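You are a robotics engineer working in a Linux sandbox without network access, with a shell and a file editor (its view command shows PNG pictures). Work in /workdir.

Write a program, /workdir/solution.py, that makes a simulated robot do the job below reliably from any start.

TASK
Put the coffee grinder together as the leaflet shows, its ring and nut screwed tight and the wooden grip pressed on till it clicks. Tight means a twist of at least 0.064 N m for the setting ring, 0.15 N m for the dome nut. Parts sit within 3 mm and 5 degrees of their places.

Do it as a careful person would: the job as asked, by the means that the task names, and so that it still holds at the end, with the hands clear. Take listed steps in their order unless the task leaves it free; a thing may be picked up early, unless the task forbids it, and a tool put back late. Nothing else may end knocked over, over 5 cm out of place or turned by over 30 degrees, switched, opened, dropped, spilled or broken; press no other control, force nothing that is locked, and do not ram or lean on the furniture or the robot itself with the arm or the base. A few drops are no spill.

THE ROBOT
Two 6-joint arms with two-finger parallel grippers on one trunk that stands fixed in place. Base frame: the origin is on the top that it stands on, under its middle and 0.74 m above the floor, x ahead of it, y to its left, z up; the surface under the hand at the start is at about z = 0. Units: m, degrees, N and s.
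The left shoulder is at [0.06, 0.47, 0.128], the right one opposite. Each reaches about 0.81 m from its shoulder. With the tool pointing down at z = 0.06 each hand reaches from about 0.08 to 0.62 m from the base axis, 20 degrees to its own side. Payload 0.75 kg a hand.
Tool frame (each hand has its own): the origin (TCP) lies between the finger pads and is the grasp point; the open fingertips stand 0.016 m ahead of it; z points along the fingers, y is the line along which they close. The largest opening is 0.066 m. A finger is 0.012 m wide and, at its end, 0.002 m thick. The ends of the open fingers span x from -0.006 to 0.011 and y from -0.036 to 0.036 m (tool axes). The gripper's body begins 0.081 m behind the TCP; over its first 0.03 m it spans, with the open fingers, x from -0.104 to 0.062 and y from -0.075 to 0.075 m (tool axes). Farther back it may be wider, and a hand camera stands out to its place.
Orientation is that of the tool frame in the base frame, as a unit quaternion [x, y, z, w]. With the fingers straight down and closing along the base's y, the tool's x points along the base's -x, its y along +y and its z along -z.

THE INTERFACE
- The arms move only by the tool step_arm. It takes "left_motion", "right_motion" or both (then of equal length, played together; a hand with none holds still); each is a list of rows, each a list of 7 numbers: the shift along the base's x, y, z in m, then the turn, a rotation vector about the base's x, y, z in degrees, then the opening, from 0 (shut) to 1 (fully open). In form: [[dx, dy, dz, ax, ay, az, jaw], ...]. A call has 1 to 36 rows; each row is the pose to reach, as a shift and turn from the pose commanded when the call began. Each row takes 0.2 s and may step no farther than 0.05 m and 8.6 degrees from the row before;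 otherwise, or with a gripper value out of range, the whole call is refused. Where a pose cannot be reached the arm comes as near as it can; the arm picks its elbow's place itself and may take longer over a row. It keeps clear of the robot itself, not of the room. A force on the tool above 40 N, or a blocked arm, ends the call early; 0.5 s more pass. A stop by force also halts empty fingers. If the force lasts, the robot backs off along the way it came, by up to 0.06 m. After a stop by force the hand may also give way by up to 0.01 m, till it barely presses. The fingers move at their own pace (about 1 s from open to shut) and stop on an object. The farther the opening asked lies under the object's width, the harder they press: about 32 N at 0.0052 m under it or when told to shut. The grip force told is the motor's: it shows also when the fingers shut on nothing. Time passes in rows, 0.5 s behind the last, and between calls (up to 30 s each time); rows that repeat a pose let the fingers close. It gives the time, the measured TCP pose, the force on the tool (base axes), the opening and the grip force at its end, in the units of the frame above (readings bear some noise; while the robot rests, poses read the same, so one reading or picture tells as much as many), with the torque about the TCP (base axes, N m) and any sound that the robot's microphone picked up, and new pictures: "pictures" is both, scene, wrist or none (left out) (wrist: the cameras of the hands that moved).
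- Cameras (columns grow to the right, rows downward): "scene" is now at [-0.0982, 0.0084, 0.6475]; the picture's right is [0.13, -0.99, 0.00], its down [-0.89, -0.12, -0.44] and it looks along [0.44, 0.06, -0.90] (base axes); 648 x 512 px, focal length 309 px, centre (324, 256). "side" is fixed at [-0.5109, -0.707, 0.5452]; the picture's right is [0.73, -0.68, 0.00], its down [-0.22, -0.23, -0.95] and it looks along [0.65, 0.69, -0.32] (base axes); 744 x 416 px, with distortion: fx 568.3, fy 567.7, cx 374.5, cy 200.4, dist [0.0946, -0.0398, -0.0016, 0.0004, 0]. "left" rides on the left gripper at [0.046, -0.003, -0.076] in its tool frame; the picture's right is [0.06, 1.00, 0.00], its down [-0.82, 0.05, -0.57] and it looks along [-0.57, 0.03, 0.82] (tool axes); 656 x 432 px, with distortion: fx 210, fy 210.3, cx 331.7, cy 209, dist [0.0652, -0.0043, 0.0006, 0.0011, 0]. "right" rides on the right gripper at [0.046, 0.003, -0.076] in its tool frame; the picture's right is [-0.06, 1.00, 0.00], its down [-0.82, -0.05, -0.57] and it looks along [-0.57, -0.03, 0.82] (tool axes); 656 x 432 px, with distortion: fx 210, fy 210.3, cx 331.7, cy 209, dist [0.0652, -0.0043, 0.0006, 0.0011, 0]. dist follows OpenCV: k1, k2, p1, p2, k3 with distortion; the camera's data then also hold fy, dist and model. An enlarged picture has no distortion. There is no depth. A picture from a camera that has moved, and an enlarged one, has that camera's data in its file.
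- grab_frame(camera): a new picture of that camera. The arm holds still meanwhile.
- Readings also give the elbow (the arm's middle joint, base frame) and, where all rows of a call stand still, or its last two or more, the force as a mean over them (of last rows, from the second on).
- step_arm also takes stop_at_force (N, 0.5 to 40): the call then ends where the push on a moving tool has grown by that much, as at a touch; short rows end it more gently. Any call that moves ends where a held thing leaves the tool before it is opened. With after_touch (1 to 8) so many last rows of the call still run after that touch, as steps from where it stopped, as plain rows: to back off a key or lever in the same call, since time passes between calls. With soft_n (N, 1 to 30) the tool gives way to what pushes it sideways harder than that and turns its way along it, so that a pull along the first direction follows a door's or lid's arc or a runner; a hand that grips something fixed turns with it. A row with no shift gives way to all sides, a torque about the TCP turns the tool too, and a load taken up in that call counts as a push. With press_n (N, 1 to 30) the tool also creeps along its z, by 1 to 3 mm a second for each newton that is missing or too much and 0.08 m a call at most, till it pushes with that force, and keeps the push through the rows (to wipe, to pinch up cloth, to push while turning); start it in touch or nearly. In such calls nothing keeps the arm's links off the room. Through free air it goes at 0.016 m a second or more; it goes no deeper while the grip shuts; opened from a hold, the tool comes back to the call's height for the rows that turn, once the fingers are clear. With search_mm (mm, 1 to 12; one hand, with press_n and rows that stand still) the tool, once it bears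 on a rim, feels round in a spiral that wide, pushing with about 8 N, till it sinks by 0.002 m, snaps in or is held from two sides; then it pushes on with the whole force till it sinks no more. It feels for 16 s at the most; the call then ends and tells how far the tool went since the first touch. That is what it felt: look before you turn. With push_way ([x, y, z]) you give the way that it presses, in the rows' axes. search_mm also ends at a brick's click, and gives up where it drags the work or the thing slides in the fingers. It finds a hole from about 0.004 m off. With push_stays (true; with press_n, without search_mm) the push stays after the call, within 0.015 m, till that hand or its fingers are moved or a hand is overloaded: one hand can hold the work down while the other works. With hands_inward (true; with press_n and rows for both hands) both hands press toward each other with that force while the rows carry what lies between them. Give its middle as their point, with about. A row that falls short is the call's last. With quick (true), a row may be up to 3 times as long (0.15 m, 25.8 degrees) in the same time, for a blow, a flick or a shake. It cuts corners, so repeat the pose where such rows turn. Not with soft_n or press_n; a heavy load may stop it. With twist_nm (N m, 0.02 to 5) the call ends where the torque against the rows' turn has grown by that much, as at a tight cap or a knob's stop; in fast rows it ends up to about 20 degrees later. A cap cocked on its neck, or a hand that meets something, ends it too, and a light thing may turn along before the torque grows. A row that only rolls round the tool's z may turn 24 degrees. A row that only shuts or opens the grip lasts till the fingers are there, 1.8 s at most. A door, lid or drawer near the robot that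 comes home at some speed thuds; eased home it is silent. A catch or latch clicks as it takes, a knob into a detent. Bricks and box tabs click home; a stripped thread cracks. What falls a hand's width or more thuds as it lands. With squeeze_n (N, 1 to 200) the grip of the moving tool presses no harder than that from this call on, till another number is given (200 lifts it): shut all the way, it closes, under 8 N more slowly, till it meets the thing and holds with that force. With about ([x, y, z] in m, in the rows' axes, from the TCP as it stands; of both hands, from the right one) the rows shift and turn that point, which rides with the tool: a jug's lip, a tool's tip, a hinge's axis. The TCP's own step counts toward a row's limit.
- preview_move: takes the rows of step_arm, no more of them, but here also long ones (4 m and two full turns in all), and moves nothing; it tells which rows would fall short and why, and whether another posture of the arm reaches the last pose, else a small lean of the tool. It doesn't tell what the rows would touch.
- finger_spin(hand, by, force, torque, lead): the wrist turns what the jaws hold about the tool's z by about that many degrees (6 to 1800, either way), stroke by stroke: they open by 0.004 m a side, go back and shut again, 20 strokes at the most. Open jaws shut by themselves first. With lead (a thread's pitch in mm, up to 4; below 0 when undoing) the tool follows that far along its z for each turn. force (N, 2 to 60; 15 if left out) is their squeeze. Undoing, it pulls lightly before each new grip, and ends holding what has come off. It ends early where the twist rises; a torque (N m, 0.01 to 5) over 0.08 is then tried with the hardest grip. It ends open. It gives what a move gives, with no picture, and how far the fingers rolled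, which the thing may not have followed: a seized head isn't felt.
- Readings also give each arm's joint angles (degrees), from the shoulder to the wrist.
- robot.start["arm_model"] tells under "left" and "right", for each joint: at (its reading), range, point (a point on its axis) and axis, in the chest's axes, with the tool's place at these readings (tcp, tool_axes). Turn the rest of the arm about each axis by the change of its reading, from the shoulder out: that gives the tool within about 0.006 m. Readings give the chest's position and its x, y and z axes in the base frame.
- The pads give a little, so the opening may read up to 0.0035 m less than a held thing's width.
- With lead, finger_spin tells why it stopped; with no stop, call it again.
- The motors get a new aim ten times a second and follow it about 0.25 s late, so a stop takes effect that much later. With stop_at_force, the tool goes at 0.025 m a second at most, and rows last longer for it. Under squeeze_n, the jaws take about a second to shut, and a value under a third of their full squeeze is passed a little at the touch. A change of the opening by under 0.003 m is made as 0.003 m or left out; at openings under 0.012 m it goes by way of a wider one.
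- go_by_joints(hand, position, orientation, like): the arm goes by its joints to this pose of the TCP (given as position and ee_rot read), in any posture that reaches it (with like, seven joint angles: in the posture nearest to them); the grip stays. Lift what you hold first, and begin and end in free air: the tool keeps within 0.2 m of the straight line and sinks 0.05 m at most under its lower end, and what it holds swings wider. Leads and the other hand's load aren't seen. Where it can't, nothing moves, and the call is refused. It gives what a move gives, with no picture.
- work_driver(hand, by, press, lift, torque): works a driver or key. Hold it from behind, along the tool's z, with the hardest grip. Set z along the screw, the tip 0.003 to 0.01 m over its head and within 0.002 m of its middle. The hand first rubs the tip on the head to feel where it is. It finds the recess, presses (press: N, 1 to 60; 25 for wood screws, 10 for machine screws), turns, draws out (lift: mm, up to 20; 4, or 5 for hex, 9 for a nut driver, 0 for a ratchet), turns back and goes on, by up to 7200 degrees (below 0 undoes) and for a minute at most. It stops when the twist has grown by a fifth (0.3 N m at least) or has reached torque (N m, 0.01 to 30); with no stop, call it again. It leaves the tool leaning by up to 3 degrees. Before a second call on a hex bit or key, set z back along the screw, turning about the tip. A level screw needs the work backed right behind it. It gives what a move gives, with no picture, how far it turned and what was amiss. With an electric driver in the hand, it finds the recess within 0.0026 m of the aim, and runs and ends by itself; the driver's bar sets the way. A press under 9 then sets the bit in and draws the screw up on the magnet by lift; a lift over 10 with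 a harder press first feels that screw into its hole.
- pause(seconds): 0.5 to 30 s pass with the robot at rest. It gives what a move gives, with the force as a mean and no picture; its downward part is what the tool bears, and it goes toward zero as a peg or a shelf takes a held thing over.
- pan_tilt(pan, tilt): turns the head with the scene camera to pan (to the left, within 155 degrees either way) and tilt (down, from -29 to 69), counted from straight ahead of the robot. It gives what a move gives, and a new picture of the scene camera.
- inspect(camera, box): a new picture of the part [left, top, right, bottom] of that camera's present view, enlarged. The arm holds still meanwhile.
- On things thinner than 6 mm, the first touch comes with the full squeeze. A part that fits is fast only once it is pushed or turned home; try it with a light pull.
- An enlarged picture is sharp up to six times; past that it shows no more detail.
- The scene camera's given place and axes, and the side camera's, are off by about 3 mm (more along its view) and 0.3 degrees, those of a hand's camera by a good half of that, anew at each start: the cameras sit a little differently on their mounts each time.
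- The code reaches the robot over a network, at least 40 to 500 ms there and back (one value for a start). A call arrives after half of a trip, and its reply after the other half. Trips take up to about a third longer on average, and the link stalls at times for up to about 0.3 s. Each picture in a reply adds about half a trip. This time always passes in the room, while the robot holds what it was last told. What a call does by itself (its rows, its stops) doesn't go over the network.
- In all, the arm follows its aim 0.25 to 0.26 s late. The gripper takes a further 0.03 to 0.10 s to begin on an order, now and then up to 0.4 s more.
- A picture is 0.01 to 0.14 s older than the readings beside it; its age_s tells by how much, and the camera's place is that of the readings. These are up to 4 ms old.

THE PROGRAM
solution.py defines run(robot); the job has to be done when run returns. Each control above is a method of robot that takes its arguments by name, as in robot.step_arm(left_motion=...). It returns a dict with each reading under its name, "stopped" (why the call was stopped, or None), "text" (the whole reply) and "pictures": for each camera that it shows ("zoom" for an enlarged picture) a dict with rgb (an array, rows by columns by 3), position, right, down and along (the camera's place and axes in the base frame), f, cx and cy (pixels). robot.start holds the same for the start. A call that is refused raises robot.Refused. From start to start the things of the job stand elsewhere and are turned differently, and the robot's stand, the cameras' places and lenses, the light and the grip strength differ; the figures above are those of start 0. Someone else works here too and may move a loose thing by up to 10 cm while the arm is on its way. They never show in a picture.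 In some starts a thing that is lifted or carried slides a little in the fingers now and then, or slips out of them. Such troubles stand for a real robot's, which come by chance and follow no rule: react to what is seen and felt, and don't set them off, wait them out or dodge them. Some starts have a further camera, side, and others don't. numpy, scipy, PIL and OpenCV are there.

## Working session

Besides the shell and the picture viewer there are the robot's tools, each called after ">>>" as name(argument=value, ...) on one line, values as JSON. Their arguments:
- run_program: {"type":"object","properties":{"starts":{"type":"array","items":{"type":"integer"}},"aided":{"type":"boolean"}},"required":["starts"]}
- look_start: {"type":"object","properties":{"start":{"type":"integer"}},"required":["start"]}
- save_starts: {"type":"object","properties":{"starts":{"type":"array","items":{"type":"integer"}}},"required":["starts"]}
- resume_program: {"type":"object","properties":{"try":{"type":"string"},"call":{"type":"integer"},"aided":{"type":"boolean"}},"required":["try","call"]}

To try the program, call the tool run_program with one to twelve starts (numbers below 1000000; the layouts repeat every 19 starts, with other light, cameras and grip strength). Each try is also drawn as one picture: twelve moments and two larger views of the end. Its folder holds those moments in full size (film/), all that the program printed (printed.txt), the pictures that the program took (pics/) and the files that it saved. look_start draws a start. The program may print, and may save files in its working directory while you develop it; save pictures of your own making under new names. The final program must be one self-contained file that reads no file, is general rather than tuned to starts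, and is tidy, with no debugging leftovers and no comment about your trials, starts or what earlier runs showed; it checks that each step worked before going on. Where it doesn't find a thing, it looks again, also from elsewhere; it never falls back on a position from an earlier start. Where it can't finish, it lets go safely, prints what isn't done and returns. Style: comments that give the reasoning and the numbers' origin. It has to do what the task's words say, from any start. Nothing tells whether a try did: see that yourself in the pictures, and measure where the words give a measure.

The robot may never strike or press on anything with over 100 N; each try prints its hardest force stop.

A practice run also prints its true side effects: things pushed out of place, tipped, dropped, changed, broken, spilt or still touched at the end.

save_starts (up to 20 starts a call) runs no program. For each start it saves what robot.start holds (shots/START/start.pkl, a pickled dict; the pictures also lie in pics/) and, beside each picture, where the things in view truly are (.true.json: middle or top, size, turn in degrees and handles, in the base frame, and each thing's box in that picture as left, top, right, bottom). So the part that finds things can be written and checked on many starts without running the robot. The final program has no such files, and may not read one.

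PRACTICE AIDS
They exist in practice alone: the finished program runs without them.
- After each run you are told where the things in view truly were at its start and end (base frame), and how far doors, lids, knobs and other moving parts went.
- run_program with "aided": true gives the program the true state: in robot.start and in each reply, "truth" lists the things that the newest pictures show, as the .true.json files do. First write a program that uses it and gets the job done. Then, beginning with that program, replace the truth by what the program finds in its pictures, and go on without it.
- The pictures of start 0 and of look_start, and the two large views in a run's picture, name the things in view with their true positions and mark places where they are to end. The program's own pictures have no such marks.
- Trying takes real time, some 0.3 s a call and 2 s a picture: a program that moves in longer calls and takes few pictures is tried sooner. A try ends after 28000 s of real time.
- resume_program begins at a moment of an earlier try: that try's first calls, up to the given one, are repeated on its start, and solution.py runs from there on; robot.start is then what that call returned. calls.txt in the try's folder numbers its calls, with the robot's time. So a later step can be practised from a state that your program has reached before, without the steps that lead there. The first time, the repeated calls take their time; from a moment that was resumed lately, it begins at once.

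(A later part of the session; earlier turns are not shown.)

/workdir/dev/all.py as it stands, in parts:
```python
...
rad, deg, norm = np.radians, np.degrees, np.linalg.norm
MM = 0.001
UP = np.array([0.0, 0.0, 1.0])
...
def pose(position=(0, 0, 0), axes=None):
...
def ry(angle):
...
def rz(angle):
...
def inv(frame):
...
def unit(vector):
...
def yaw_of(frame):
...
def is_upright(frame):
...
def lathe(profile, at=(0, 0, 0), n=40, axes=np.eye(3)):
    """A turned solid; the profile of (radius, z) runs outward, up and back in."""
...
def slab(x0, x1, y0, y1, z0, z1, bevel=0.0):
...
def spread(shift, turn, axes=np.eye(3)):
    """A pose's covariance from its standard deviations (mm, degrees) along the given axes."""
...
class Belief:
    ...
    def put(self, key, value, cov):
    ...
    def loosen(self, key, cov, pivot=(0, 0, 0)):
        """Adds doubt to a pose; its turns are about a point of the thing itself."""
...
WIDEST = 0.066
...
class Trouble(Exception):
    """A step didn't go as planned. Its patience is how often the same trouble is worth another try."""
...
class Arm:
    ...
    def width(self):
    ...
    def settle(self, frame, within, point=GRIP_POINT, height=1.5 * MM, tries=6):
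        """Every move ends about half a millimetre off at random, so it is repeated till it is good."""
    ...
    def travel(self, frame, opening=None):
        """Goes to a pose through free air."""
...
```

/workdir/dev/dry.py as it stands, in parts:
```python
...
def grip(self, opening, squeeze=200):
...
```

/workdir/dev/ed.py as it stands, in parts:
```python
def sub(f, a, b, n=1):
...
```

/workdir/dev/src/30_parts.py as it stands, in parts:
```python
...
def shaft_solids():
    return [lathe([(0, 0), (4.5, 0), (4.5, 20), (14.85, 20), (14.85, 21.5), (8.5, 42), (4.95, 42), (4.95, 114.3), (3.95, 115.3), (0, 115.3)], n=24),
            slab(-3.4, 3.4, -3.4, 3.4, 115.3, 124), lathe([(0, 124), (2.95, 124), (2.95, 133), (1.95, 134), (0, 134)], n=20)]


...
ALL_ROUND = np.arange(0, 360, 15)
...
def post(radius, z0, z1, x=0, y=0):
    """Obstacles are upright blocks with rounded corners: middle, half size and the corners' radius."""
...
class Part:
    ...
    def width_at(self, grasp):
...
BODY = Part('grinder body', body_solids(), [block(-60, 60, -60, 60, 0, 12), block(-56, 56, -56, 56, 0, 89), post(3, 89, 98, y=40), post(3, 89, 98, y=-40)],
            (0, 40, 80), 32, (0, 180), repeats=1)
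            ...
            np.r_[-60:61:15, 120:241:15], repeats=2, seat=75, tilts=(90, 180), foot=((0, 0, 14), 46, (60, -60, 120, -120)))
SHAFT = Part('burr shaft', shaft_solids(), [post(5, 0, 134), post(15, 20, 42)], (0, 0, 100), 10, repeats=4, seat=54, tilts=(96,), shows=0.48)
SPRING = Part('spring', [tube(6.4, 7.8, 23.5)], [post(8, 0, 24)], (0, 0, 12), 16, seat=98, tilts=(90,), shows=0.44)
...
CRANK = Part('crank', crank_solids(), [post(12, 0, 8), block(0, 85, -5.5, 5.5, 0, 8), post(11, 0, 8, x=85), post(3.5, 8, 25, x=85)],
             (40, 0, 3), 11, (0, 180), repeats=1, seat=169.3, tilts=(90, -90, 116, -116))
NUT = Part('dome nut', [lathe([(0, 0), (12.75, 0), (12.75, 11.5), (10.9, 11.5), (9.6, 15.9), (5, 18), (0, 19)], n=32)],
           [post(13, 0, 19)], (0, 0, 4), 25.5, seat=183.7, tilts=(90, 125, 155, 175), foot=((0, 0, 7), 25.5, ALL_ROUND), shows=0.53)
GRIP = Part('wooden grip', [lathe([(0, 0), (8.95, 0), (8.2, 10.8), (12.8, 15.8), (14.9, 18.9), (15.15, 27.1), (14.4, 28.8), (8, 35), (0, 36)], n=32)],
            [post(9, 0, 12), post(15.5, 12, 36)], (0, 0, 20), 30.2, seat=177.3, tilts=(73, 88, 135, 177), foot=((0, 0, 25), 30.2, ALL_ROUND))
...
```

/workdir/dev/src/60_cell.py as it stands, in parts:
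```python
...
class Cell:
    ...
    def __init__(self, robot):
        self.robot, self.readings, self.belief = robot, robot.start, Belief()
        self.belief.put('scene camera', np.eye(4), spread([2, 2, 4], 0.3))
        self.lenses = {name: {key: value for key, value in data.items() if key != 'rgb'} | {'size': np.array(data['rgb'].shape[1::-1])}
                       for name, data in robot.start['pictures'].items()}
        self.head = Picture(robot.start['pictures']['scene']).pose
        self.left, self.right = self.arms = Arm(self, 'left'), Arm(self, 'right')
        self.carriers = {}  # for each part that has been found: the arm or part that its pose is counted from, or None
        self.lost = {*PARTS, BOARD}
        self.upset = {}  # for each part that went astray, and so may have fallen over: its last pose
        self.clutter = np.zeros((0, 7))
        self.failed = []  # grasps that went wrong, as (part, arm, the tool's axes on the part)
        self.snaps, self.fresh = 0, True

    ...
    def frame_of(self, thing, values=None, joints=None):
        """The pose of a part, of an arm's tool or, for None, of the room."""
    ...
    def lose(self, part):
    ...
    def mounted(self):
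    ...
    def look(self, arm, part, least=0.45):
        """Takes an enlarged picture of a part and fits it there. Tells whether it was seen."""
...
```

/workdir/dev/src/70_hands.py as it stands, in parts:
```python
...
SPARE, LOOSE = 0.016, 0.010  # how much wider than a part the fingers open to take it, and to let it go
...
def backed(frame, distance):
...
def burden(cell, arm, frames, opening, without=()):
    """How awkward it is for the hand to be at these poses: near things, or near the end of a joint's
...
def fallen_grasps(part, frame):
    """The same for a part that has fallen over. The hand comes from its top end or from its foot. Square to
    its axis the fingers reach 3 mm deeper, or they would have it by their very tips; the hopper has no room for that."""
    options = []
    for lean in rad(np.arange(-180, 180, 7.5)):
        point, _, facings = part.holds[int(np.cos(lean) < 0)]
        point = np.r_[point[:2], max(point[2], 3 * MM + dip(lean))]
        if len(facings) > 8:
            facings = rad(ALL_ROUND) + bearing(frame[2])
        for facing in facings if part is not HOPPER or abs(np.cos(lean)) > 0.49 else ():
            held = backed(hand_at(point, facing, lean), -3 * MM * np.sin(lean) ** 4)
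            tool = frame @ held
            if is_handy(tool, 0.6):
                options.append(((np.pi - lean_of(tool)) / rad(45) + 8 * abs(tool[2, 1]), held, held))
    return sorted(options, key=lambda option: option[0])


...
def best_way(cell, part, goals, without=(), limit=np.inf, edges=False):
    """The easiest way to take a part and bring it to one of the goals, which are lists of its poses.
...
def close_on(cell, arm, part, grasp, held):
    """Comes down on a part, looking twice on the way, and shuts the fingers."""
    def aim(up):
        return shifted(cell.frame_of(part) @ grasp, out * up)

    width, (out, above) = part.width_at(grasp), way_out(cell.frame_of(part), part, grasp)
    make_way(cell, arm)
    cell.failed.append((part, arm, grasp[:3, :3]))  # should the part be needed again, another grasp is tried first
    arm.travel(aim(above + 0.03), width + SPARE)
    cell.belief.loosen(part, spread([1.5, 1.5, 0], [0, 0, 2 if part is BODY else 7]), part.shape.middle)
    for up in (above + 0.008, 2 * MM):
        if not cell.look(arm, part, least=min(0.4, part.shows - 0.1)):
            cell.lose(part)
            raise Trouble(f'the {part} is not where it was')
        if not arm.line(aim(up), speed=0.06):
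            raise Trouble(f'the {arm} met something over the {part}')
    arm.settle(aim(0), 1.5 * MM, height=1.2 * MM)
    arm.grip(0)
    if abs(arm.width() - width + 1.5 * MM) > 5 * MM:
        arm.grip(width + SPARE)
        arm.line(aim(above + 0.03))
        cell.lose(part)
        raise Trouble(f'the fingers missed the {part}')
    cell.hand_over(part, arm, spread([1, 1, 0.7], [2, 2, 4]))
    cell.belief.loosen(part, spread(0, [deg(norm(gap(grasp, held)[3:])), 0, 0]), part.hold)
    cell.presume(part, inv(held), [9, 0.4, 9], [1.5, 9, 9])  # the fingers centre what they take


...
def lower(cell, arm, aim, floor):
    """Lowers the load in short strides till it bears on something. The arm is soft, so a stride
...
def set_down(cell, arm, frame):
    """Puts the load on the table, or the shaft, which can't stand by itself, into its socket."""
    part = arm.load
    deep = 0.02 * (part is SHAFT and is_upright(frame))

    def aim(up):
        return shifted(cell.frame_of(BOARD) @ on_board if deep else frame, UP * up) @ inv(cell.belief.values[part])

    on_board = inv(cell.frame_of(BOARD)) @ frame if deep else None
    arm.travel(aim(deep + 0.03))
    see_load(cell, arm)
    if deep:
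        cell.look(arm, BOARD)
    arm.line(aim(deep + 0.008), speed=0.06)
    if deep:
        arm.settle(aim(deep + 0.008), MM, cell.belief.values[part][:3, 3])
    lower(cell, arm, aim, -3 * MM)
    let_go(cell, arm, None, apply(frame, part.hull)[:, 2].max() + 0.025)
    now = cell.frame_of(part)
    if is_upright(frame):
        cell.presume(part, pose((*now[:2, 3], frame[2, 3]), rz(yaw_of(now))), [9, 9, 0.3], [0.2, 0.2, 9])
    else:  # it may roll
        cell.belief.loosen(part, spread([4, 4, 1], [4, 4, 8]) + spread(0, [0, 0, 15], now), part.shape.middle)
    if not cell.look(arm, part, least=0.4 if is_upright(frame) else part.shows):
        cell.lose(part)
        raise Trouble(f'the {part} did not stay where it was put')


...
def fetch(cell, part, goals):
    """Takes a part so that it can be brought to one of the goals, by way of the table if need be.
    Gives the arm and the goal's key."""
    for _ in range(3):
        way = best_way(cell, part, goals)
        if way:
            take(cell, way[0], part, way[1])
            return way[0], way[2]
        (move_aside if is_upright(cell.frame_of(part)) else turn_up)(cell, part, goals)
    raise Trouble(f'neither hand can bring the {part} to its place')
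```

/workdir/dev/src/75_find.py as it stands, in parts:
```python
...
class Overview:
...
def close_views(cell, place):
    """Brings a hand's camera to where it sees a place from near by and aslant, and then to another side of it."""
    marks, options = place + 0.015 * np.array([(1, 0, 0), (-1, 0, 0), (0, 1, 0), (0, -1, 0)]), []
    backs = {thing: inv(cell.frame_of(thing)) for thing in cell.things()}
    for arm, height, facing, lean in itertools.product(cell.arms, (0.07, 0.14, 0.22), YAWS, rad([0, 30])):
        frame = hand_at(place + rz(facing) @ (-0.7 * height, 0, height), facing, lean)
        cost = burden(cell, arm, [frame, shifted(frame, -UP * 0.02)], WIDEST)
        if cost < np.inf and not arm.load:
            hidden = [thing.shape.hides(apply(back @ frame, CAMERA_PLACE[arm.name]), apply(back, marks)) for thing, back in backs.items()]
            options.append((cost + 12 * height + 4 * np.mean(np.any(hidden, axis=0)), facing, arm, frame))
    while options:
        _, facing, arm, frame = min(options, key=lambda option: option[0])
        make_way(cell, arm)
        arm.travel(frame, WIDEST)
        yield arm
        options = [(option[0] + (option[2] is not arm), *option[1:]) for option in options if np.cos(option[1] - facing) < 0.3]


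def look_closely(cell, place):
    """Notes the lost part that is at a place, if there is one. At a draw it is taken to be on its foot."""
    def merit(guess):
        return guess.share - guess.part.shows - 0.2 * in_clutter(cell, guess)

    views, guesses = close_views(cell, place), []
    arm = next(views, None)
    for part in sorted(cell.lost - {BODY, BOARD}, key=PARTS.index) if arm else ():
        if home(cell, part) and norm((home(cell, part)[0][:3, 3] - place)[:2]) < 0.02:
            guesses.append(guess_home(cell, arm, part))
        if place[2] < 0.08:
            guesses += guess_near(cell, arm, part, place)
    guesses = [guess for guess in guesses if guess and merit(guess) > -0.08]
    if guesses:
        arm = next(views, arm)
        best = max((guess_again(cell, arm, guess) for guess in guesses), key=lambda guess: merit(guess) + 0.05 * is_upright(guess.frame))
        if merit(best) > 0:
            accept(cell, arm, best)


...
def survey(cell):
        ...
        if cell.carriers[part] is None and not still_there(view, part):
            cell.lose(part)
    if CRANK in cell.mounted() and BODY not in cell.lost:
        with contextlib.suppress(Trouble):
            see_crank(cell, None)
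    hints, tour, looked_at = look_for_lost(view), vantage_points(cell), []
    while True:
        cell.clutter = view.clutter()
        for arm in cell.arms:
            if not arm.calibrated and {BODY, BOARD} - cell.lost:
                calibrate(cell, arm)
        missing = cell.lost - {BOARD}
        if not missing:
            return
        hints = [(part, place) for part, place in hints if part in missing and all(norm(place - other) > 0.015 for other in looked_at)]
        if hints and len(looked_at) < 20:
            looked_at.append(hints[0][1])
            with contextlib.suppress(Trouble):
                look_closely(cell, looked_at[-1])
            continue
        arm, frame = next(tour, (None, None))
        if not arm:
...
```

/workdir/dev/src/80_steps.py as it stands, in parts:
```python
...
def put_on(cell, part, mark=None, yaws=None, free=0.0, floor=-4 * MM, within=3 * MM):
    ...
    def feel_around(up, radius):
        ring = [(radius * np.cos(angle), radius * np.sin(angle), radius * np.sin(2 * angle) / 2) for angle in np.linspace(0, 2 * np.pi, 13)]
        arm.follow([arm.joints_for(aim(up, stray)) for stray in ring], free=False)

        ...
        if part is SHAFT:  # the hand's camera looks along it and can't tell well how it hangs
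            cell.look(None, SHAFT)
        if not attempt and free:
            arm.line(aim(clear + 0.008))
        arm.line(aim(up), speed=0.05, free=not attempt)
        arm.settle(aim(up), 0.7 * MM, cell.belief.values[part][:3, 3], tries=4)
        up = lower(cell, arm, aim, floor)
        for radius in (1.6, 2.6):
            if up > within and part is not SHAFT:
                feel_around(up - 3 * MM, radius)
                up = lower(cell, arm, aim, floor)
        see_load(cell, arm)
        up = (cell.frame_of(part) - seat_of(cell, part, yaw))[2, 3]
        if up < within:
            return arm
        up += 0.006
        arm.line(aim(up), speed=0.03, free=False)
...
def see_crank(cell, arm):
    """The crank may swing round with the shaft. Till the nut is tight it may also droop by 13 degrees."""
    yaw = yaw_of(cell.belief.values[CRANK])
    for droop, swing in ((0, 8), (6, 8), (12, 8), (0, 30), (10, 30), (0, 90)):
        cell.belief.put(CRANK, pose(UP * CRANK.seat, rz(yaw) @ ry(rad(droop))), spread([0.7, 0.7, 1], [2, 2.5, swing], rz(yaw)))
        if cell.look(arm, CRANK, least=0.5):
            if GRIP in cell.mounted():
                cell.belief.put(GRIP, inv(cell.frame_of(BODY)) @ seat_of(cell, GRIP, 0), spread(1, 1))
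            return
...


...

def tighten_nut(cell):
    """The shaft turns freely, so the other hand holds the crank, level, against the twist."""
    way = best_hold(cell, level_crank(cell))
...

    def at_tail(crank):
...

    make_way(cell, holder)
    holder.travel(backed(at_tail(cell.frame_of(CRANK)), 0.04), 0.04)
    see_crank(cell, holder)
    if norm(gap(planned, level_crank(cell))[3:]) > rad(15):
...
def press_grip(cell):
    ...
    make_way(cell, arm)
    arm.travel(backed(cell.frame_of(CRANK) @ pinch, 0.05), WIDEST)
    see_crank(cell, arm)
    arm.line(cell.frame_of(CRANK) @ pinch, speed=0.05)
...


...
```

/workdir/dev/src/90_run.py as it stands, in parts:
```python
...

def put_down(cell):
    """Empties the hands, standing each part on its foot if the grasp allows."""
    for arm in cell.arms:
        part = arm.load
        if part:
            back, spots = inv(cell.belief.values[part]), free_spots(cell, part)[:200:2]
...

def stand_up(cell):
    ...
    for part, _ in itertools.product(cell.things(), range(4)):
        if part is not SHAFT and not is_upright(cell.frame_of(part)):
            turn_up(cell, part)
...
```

```bash
cd /workdir/dev; cp -r src src_old_7; cat ed.py; cat y4.py; cat > e8.py <<'E'
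from ed import *
sub('30_parts.py',"""lathe([(0, 0), (4.5, 0), (4.5, 20), (14.85, 20), (14.85, 21.5), (8.5, 42), (4.95, 42), (4.95, 114.3), (3.95, 115.3), (0, 115.3)], n=24),
            slab(-3.4, 3.4, -3.4, 3.4, 115.3, 124), lathe([(0, 124), (2.95, 124),""","""lathe([(0, 0), (4.5, 0), (4.5, 21.8), (14.7, 21.8), (14.7, 26.6), (9.55, 43.8), (4.95, 43.8), (4.95, 114.2), (3.95, 115.2), (0, 115.2)], n=24),
            slab(-3.4, 3.4, -3.4, 3.4, 115.2, 123.7), lathe([(0, 123.7), (2.95, 123.7),""")
sub('30_parts.py',"[post(5, 0, 134), post(15, 20, 42)], (0, 0, 100), 10, repeats=4, seat=54, tilts=(96,), shows=0.48)",
 "[post(5, 0, 134), post(15, 22, 44)], (0, 0, 100), 10, repeats=4, seat=54, tilts=(96,),\n             foot=((0, 0, 56), 10, ALL_ROUND), shows=0.52)")
sub('30_parts.py',"lathe([(0, 0), (12.75, 0), (12.75, 11.5),","lathe([(0, 9), (3.3, 9), (3.3, 0), (12.75, 0), (12.75, 11.5),")
sub('30_parts.py',"lathe([(0, 0), (8.95, 0), (8.2, 10.8),","lathe([(0, 17), (4, 17), (4, 0), (8.95, 0), (8.2, 10.8),")
sub('70_hands.py','''or they would have it by their very tips; the hopper has no room for that."""''','''or they would have it by their very tips; the hopper has no room for that.
    The shaft is taken where it balances, since its cone would swing it round between the pads."""''')
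sub('70_hands.py',"part.holds[int(np.cos(lean) < 0)]","part.holds[int(np.cos(lean) < 0 or part is SHAFT)]")
sub('70_hands.py','''    cell.belief.loosen(part, spread([1.5, 1.5, 0], [0, 0, 2 if part is BODY else 7]), part.shape.middle)
    for up in (above + 0.008, 2 * MM):
        if not cell.look(arm, part, least=min(0.4, part.shows - 0.1)):
            cell.lose(part)
''','''    for up, doubts in ((above + 0.008, [1.5]), (2 * MM, [0, 2])):  # the first fit may have caught a shadow
        if not any(is_there(doubt) for doubt in doubts):
            cell.lose(part)
''')
sub('70_hands.py','''    width, (out, above) = part.width_at(grasp)''','''    def is_there(doubt):
        cell.belief.loosen(part, spread([doubt, doubt, 0], [0, 0, doubt * (1.3 if part is BODY else 4.5)]), part.shape.middle)
        return cell.look(arm, part, least=min(0.4, part.shows - 0.1))

    width, (out, above) = part.width_at(grasp)''')
sub('70_hands.py','''    arm.grip(0)
    if abs(arm.width() - width''','''    cell.handled.add(part)
    arm.grip(0)
    if abs(arm.width() - width''')
sub('60_cell.py',"        self.clutter = np.zeros((0, 7))\n","        self.handled = set()\n        self.clutter = np.zeros((0, 7))\n")
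sub('75_find.py','''At a draw it is taken to be on its foot."""''','''At a draw it is taken to be on its foot,
    the more so if no hand has had it yet."""''')
sub('75_find.py',"key=lambda guess: merit(guess) + 0.05 * is_upright(guess.frame))","\n                   key=lambda guess: merit(guess) + (0.05 if guess.part in cell.handled else 0.2) * is_upright(guess.frame))")
sub('75_find.py',"for guess in guesses), \n","for guess in guesses),\n")
sub('75_find.py',"options.append((cost + 12 * height + 4 *","options.append((cost + 12 * height - lean + 4 *")
sub('70_hands.py','''    for _ in range(3):
        way = best_way(cell, part, goals)''','''    for arm in cell.arms:
        if arm.load is part:
            back = inv(cell.belief.values[part])
            return arm, min(goals, key=lambda key: burden(cell, arm, [each @ back for each in goals[key]], arm.width() + LOOSE, (part,)))
    for _ in range(3):
        way = best_way(cell, part, goals)''')
sub('70_hands.py','''    lower(cell, arm, aim, -3 * MM)
''','''    if lower(cell, arm, aim, -3 * MM) > 0.012:
        raise Trouble(f'the {part} does not come down')
''')
sub('90_run.py','''def put_down(cell):
    """Empties the hands, standing each part on its foot if the grasp allows."""
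    for arm in cell.arms:
        part = arm.load
        if part:''','''def put_down(cell, but=None):
    """Empties the hands, standing each part on its foot if the grasp allows."""
    for arm in cell.arms:
        part = arm.load
        if part and part is not but:''')
sub('90_run.py',"                put_down(cell)\n","                put_down(cell, but=SHAFT)  # it is safer in the hand\n")
sub('90_run.py',"if part is not SHAFT and not is_upright","if part is not SHAFT and not is_upright")
sub('80_steps.py','''        ring = [(radius * np.cos(angle), radius * np.sin(angle), radius * np.sin(2 * angle) / 2) for angle in np.linspace(0, 2 * np.pi, 13)]
''','''        # The shaft swings between the pads instead of sliding that way, till its cone meets the ring
        # burr and levers the foot to the middle. For that the hand has to go four times as far.
        across = unit(aim(0)[:3, 1] * (1, 1, 0))
        along = np.cross(UP, across) * (4 if part is SHAFT else 1)
        ring = [radius * (along * np.sin(angle) + across * np.cos(angle) + UP * np.sin(2 * angle) / 2) for angle in np.linspace(0, 2 * np.pi, 13)]
''')
sub('80_steps.py',"if up > within and part is not SHAFT:","if up > within:")
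sub('80_steps.py','''    yaw = yaw_of(cell.belief.values[CRANK])
    for droop, swing in ((0, 8), (6, 8), (12, 8), (0, 30), (10, 30), (0, 90)):
        cell.belief.put(CRANK, pose(UP * CRANK.seat, rz(yaw) @ ry(rad(droop))), spread([0.7, 0.7, 1], [2, 2.5, swing], rz(yaw)))''','''    yaw = yaw_of(cell.belief.values[CRANK])
    play = 0.25 if NUT in cell.mounted() and cell.belief.values[NUT][2, 3] < NUT.seat - 0.005 else 1
    for droop, swing in ((0, 8), (6, 8), (12, 8), (0, 30), (10, 30), (0, 90)):
        cell.belief.put(CRANK, pose(UP * CRANK.seat, rz(yaw) @ ry(rad(droop * play))), spread([0.7, 0.7, play], [2 * play, 2.5 * play, swing], rz(yaw)))''')
sub('80_steps.py','''    holder.travel(backed(at_tail(cell.frame_of(CRANK)), 0.04), 0.04)
''','''    come_beside(holder, backed(at_tail(cell.frame_of(CRANK)), 0.04), 0.04)
''')
sub('80_steps.py','''    arm.travel(backed(cell.frame_of(CRANK) @ pinch, 0.05), WIDEST)
''','''    come_beside(arm, backed(cell.frame_of(CRANK) @ pinch, 0.05), WIDEST)
''')
sub('80_steps.py','''def tighten_nut(cell):''','''def come_beside(arm, frame, opening):
    """With the hand held level the joints sag otherwise, so the first move may end a centimetre off."""
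    arm.travel(frame, opening)
    arm.settle(frame, 3 * MM, height=3 * MM, tries=8)


def tighten_nut(cell):''')
E
python3 e8.py; sed -n '/def look_closely/,/accept(/p' src/75_find.py
```

```text
def sub(f, a, b, n=1):
    f = f if '.' in f else f + '.py'
    p = '/workdir/dev/' + ('src/' + f if f[0].isdigit() else f); s = open(p).read(); assert s.count(a) >= 1, (f, a); open(p, 'w').write(s.replace(a, b) if n == 0 else s.replace(a, b, n))
def cut(f, start, end, new):
    f = f if '.' in f else f + '.py'
    p = '/workdir/dev/' + ('src/' + f if f[0].isdigit() else f); s = open(p).read(); i = s.index(start); j = s.index(end, i + 1) if end else len(s); open(p, 'w').write(s[:i] + new + s[j:])
def main(robot):
    cell = dev_main(robot, last='prepare')
    rng = np.random.default_rng(int(abs(robot.start['left_position'][0]) * 1e5 + abs(robot.start['right_position'][1]) * 1e7))
    parts = [BURR, SPRING, HOPPER, RING, WASHER, SPACER, CRANK, NUT, GRIP, DRAWER]
    for k in rng.permutation(len(parts))[:5]:
        part, done, t0 = parts[k], [], cell.readings['t']
        def step(cell):
            if done: return
            goals = {yaw: [pose((0.28, 0.05, up), rz(yaw)) for up in (0.14, 0.17)] for yaw in (part.yaws if part.repeats != 1 else YAWS)}
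            arm, yaw = fetch(cell, part, goals)
            DEV['drop'] = int(rng.integers(1, 14)); done.append(1)
            arm.travel(goals[yaw][1] @ inv(cell.belief.values[part]))
            raise Trouble('no drop')
        log('===== drop', part); n0 = len(DEV['log'])
        try: attempt(cell, step); res = 'ok'
        except Trouble as t:
            res = 'FAIL ' + str(t)
            with contextlib.suppress(Trouble): back_off(cell); put_down(cell)
            if part in cell.lost or not is_upright(cell.frame_of(part)):
                cell.lost.discard(part); cell.carriers.pop(part, None)
        DEV.pop('drop', None); L = DEV['log'][n0:]
        with open('sum.txt', 'a') as f: f.write(f"{part}: {res} true {true_tilt(part)} found {[l.split('tilt')[-1].strip() for l in L if '   accept' in l]} looks {sum('-- look_closely' in l for l in L)} turns {sum('-- turn_up' in l for l in L)} troubles {sum('TROUBLE' in l for l in L)} {cell.readings['t'] - t0:.0f}s\n")
        checkpoint(cell, 'd' + part.name.split()[-1])
def print(*a): pass
run = guarded(main)
def look_closely(cell, place):
    """Notes the lost part that is at a place, if there is one. At a draw it is taken to be on its foot,
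    the more so if no hand has had it yet."""
    def merit(guess):
        return guess.share - guess.part.shows - 0.2 * in_clutter(cell, guess)

    views, guesses = close_views(cell, place), []
    arm = next(views, None)
    for part in sorted(cell.lost - {BODY, BOARD}, key=PARTS.index) if arm else ():
        if home(cell, part) and norm((home(cell, part)[0][:3, 3] - place)[:2]) < 0.02:
            guesses.append(guess_home(cell, arm, part))
        if place[2] < 0.08:
            guesses += guess_near(cell, arm, part, place)
    guesses = [guess for guess in guesses if guess and merit(guess) > -0.08]
    if guesses:
        arm = next(views, arm)
        best = max((guess_again(cell, arm, guess) for guess in guesses),
                   key=lambda guess: merit(guess) + (0.05 if guess.part in cell.handled else 0.2) * is_upright(guess.frame))
        if merit(best) > 0:
            accept(cell, arm, best)
```

```bash
cd /workdir/dev; wc -l src/*.py; cat build.py; cat y1.py; cat y4.py; cat hooks.py
```

```text
    99 src/10_geo.py
   272 src/20_vis.py
   148 src/30_parts.py
    74 src/40_belief.py
   323 src/50_arm.py
   244 src/60_cell.py
   327 src/70_hands.py
   386 src/75_find.py
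   125 src/78_room.py
   485 src/80_steps.py
    74 src/90_run.py
  2557 total
import sys,glob,base64,zlib
# build.py [experiment.py] [checkpoint.pkl]   |  build.py final
src='\n\n'.join(open(f).read().strip('\n')+'\n' for f in sorted(glob.glob('/workdir/dev/src/*.py')))
if sys.argv[1]!='final':
    src+='\n\n'+open('/workdir/dev/hooks.py').read()
    if len(sys.argv)>2: src+='\nBLOB = %r\n'%base64.b64encode(zlib.compress(open(sys.argv[2],'rb').read()))
    else: src+='\nBLOB = None\n'
    src+='\n'+open(sys.argv[1]).read()
compile(src,'solution.py','exec'); open('/workdir/solution.py','w').write(src); print(src.count('\n'),'lines')
run = guarded(dev_main)
def main(robot):
    cell = dev_main(robot, last='prepare')
    rng = np.random.default_rng(int(abs(robot.start['left_position'][0]) * 1e5 + abs(robot.start['right_position'][1]) * 1e7))
    parts = [BURR, SPRING, HOPPER, RING, WASHER, SPACER, CRANK, NUT, GRIP, DRAWER]
    for k in rng.permutation(len(parts))[:5]:
        part, done, t0 = parts[k], [], cell.readings['t']
        def step(cell):
            if done: return
            goals = {yaw: [pose((0.28, 0.05, up), rz(yaw)) for up in (0.14, 0.17)] for yaw in (part.yaws if part.repeats != 1 else YAWS)}
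            arm, yaw = fetch(cell, part, goals)
            DEV['drop'] = int(rng.integers(1, 14)); done.append(1)
            arm.travel(goals[yaw][1] @ inv(cell.belief.values[part]))
            raise Trouble('no drop')
        log('===== drop', part); n0 = len(DEV['log'])
        try: attempt(cell, step); res = 'ok'
        except Trouble as t:
            res = 'FAIL ' + str(t)
            with contextlib.suppress(Trouble): back_off(cell); put_down(cell)
            if part in cell.lost or not is_upright(cell.frame_of(part)):
                cell.lost.discard(part); cell.carriers.pop(part, None)
        DEV.pop('drop', None); L = DEV['log'][n0:]
        with open('sum.txt', 'a') as f: f.write(f"{part}: {res} true {true_tilt(part)} found {[l.split('tilt')[-1].strip() for l in L if '   accept' in l]} looks {sum('-- look_closely' in l for l in L)} turns {sum('-- turn_up' in l for l in L)} troubles {sum('TROUBLE' in l for l in L)} {cell.readings['t'] - t0:.0f}s\n")
        checkpoint(cell, 'd' + part.name.split()[-1])
def print(*a): pass
run = guarded(main)
# ---- development hooks ----
import pickle, time, os, base64, zlib, traceback
np.set_printoptions(precision=2, suppress=True, linewidth=200)
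DEV = dict(n=0, log=[], truth={}, calls=0, cell=None, t0=time.time())
def log(*a):
    c = DEV['cell']
    DEV['log'].append(f"[{DEV['calls']}|{c.readings['t'] if c else 0:.0f}] " + ' '.join(str(x) for x in a))
    with open('log.txt', 'a') as f: f.write(DEV['log'][-1] + '\n')
_call = Cell.call
def call(self, name, **k):
    DEV['cell'] = self
    r = _call(self, name, **k); DEV['calls'] += 1
    for t in r.get('truth') or []: DEV['truth'][t['name']] = dict(t, at=DEV['calls'])
    extra = [l for l in r['text'].split('\n') if not l.startswith(('t:', 'left_', 'right_', 'chest', 'head pan', 'left joints allow', 'right joints allow', 'truth')) and 'times; it has' not in l and 'stops so far' not in l and l.strip()]
    if name in ('grab_frame', 'pan_tilt'): extra = []
    if extra or r.get('stopped'): log('  >>', name, r.get('stopped'), ' | '.join(l for l in extra if l != r.get('stopped'))[:400])
    return r
Cell.call = call
def overlay(self, tag=''):
    arm, pic, part, frame, expected, others, score, surprise, aside = self.last_fit
    im = pic.rgb.copy()
    for fr, col in ((expected, (255, 255, 0)), (frame, (255, 0, 255))):
        o = Outline(pic, part.shape, fr, others, step=5 if col[1] else 3, most=3000)
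        if len(o.points):
            for u, v in np.round(o.project(fr)[1]).astype(int): im[v, u] = col
    DEV['n'] += 1; name = f"f{DEV['calls']:04d}_{DEV['n'] % 10}_{arm.name[0] if arm else 's'}_{part.name.split()[-1]}.jpg"
    cv2.imwrite(name, im[..., ::-1], [1, 92])
    with open('fits.pkl', 'ab') as f: pickle.dump(dict(name=name, part=part.name, jpg=cv2.imencode('.jpg', pic.rgb, [1, 96])[1].tobytes(), f=pic.f, centre=pic.centre, frame=frame, score=score, held=bool(arm) and self.carriers.get(part) is arm, width=arm.width() if arm else 0,
        others=[(next((p.name for p in PARTS + [BOARD] if p.shape is sh), 'fingers'), fr) for sh, fr in others]), f)
    g = gap(expected, frame)
    log(f"  fit {arm.name if arm else 'scene'} {part.name} {score:.2f} chi {surprise:.0f} sd {aside * 1000:.1f} d {(g[:3] * 1000).round(1)} {deg(g[3:]).round(1)} {name}")
_fit = Cell.fit
def fit(self, *a, **k):
    s = _fit(self, *a, **k)
    if k.get('least', 0) < 9 or s[0] > 0.62: overlay(self)
    return s
Cell.fit = fit
_lm = Cell.learn_mount
def learn_mount(self, arm): _lm(self, arm); overlay(self)
Cell.learn_mount = learn_mount
def true_frame(part):
    t = DEV['truth'][part.name]; T = pose(t['centre'], rz(rad(t['yaw'])))
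    T[:3, 3] -= T[:3, :3] @ (part.shape.middle * [1, 1, 0]); T[2, 3] = t['foot_top_z'][0]
    return T
def tell(cell, *parts):
    for p in parts:
        f = cell.frame_of(p); t = DEV['truth'].get(p.name)
        s = f"{p.name}: believed {(f[:3, 3] * 1000).round(1)} yaw {deg(yaw_of(f)):.1f} lean {deg(lean_of(f)):.1f}"
        if t: s += f" | true({t['at']}) {(true_frame(p)[:3, 3] * 1000).round(1)} yaw {t['yaw']} tilt {t['tilt']} top {t['foot_top_z'][1]}"
        log(s)
def snap(cell, name, arm=None, part=None, margin=0.01):
    pic = cell.picture(arm) if part is None else cell.picture(arm, apply(cell.frame_of(part), part.hull), margin)
    if pic is not None: cv2.imwrite(f"s{DEV['calls']:04d}_{name}.jpg", pic.rgb[..., ::-1], [1, 92])
THINGS = lambda: {p.name: p for p in PARTS + [BOARD]}
class Pk(pickle.Pickler):
    def persistent_id(self, o):
        if isinstance(o, Part) and o.name in THINGS(): return o.name
        if o is DEV['cell'].robot: return 'robot'
        if isinstance(o, type) and o.__name__ in globals() and globals()[o.__name__] is o and o.__module__ == Cell.__module__: return 'class ' + o.__name__
def checkpoint(cell, name, extra=None):
    keep = cell.readings; cell.readings = {k: v for k, v in keep.items() if k not in ('pictures', 'arm_model')}; cell.last_fit = None
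    with open(f'ck_{name}.pkl', 'wb') as f: Pk(f).dump((cell, DEV['calls'], DEV['truth'], extra))
    cell.readings = keep; log('checkpoint', name, 'real', round(time.time() - DEV['t0']))
def restore(robot, blob):
    import io
    class Un(pickle.Unpickler):
        def persistent_load(self, i): return robot if i == 'robot' else globals()[i[6:]] if i.startswith('class ') else THINGS()[i]
    cell, DEV['calls'], DEV['truth'], extra = Un(io.BytesIO(zlib.decompress(base64.b64decode(blob)))).load()
    DEV['cell'] = cell
    if not hasattr(cell, 'upset'):
        cell.upset = {}
        for a in cell.arms: a.calibrated = True
    return cell, extra
def check_found(cell):
    DEV['quiet'] = 0
    for p in cell.things():
        t = DEV['truth'].get(p.name)
        if t and cell.carriers[p] is None:
            f, F = cell.frame_of(p), true_frame(p); dy = deg(wrap(yaw_of(f) - yaw_of(F), 2 * np.pi / p.repeats)) if p.repeats else 0
            if norm((f - F)[:2, 3]) > 0.012 or abs(dy) > 6 or t['tilt'] > 3: tell(cell, p)
def traced(name, after=None, before=None):
    f = globals()[name]
    def g(*a, **k):
        if name != 'guess_again': log('--', name, *[x for x in a if isinstance(x, (Part, Arm))])
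        if before: before(*a, **k)
        try: r = f(*a, **k)
        except Trouble as t:
            if not hasattr(t, 'told'): t.told = 1; log('TROUBLE', t)
            raise
        if after: after(r, *a, **k)
        return r
    globals()[name] = g
def brief(f): return f"{(f[:3, 3] * 1000).round(0)} yaw {deg(yaw_of(f)):.0f}"
def tool_text(f): return f"lean {deg(np.arctan2(-f[2, 0], -f[2, 2])):.0f} facing {deg(bearing(f[:3, 1])) - 90:.0f}"
traced('close_on', before=lambda cell, arm, part, grasp, held: log('   grasp', tool_text(cell.frame_of(part) @ grasp)), after=lambda r, cell, arm, part, grasp, held: tell(cell, part))
traced('look_closely', before=lambda cell, place: log('   place', (place * 1000).round(0), cell.lost)); traced('accept', before=lambda cell, arm, g: log('   accept', g.part, round(g.share, 2), round(g.evidence), 'tilt', round(deg(lean_of(g.frame)))), after=lambda r, cell, arm, g: tell(cell, g.part)); traced('guess_again', after=lambda r, cell, arm, g: log('   again', g.part, 'tilt', round(deg(lean_of(g.frame))), round(g.share, 2), '->', round(r.share, 2), in_clutter(cell, r))); traced('turn_up'); traced('calibrate'); traced('move_aside'); traced('set_down'); traced('back_off'); traced('put_down'); traced('tell_front', after=lambda r, cell: tell(cell, BODY)); traced('spin'); traced('survey', after=lambda r, cell: check_found(cell), before=lambda cell: DEV.update(quiet=1)); traced('shut_drawer'); traced('screw_down')
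traced('drag_body', after=lambda r, cell, *a: tell(cell, BODY))
traced('plan_work_place', after=lambda r, cell: log('   plan', brief(cell.frame_of(BODY)), '->', brief(r[0]), r[1], r[2]))
traced('lower', after=lambda r, cell, arm, *a, **k: log('   lowered to', round(r * 1000, 1)))
traced('put_on', after=lambda r, cell, part, *a, **k: tell(cell, part))
traced('see_crank', after=lambda r, cell, arm: tell(cell, CRANK))
traced('wind', after=lambda r, arm, tight: log('   tight' if r else '   not tight', round(deg(arm.roll()))))
_turn = Arm.turn
def turn(self, angle, **k):
    r = _turn(self, angle, **k); log(f"  turn {deg(angle):.0f} -> {deg(self.roll()):.1f} lag {deg(self.side * (self.solve(self.command)[5] - self.joints()[5])):.2f} T {self.twist():.2f} F {self.cell.readings[self.name + '_contact_force']} at {(apply(self.tool(), (0, 0, 0.0145)) * 1000).round(1)} w {self.width() * 1000:.1f} {self.cell.readings[self.name + '_grip_force']}")
    return r
Arm.turn = turn
def dev_main(robot, last=None):
    if BLOB: cell, done = restore(robot, BLOB)
    else:
        cell, done = Cell(robot), 0; DEV['cell'] = cell
        for t in robot.start.get('truth') or []: DEV['truth'][t['name']] = dict(t, at=0)
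        for arm in cell.arms: cell.learn_mount(arm)
    for k, (name, step, part) in enumerate([('survey', survey, None), ('prepare', lambda cell: None, None)] + STEPS):
        if k < done: continue
        log('=====', name); attempt(cell, step, part)
        if k == 1: calib(cell)
        if k > 1: tell(cell, *cell.mounted()[-1:])
        checkpoint(cell, '%02d' % (k + 1), k + 1)
        if name == last: break
    return cell
def calib(cell):
    for a in cell.arms:
        v = cell.belief.values; sd = np.sqrt(np.diag(cell.belief.expect(lambda x: a.tool(None, x))[1]))
        log(a.name, 'dq', deg(v[a.name + ' joints']), 'base', v[a.name + ' base'][:3, 3] * 1000, 'cam', gap(a.mount, v[a.name + ' camera'])[:3] * 1000, 'sd', sd[:3] * 1000, deg(sd[3:]), 'trim', deg(a.trim).ravel())
_follow = Arm.follow
def follow(self, path, *a, **k):
    r = _follow(self, path, *a, **k); g = gap(self.links(path[-1])[1], self.reading())
    log(f"  move {self.name[0]} n={len(path)} at {(apply(self.tool(), GRIP_POINT) * 1000).round(1)} miss {(g[:3] * 1000).round(1)} {deg(g[3:]).round(1)} F {self.cell.readings[self.name + '_contact_force']} w {self.width() * 1000:.1f}")
    return r
Arm.follow = follow
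def guarded(main):
    def run(robot):
        try: main(robot)
        except Exception as e: log(traceback.format_exc()[-1200:]); print('FAILED', repr(e)[:150])
        print('calls', DEV['calls'], 'real', round(time.time() - DEV['t0']))
    return run
_step_call = Cell.call
def call(self, name, **k):
    if name == 'step_arm' and DEV.get('drop') and any(a.load for a in self.arms):
        key = next(x for x in k if x.endswith('_motion')); rows = k[key]; arm = next(a for a in self.arms if a.name == key[:-7])
        if arm.load and len(rows) > 8:
            n = min(DEV.pop('drop'), len(rows) - 6); rows += [list(rows[-1]) for _ in range(6)]
            for r in rows[n:n + 3]: r[6] = min(1, (arm.width() + 0.008) / WIDEST)
            log('DROP', arm.load, 'at row', n, ((arm.command[:3, 3] + rows[n + 1][:3]) * 1000).round())
    return _step_call(self, name, **k)
Cell.call = call
def true_tilt(part):
    t = DEV['truth'].get(part.name); return f"{t['tilt']:.0f}@{(np.array(t['centre']) * 1000).round().astype(int).tolist()}" if t else '?'
```

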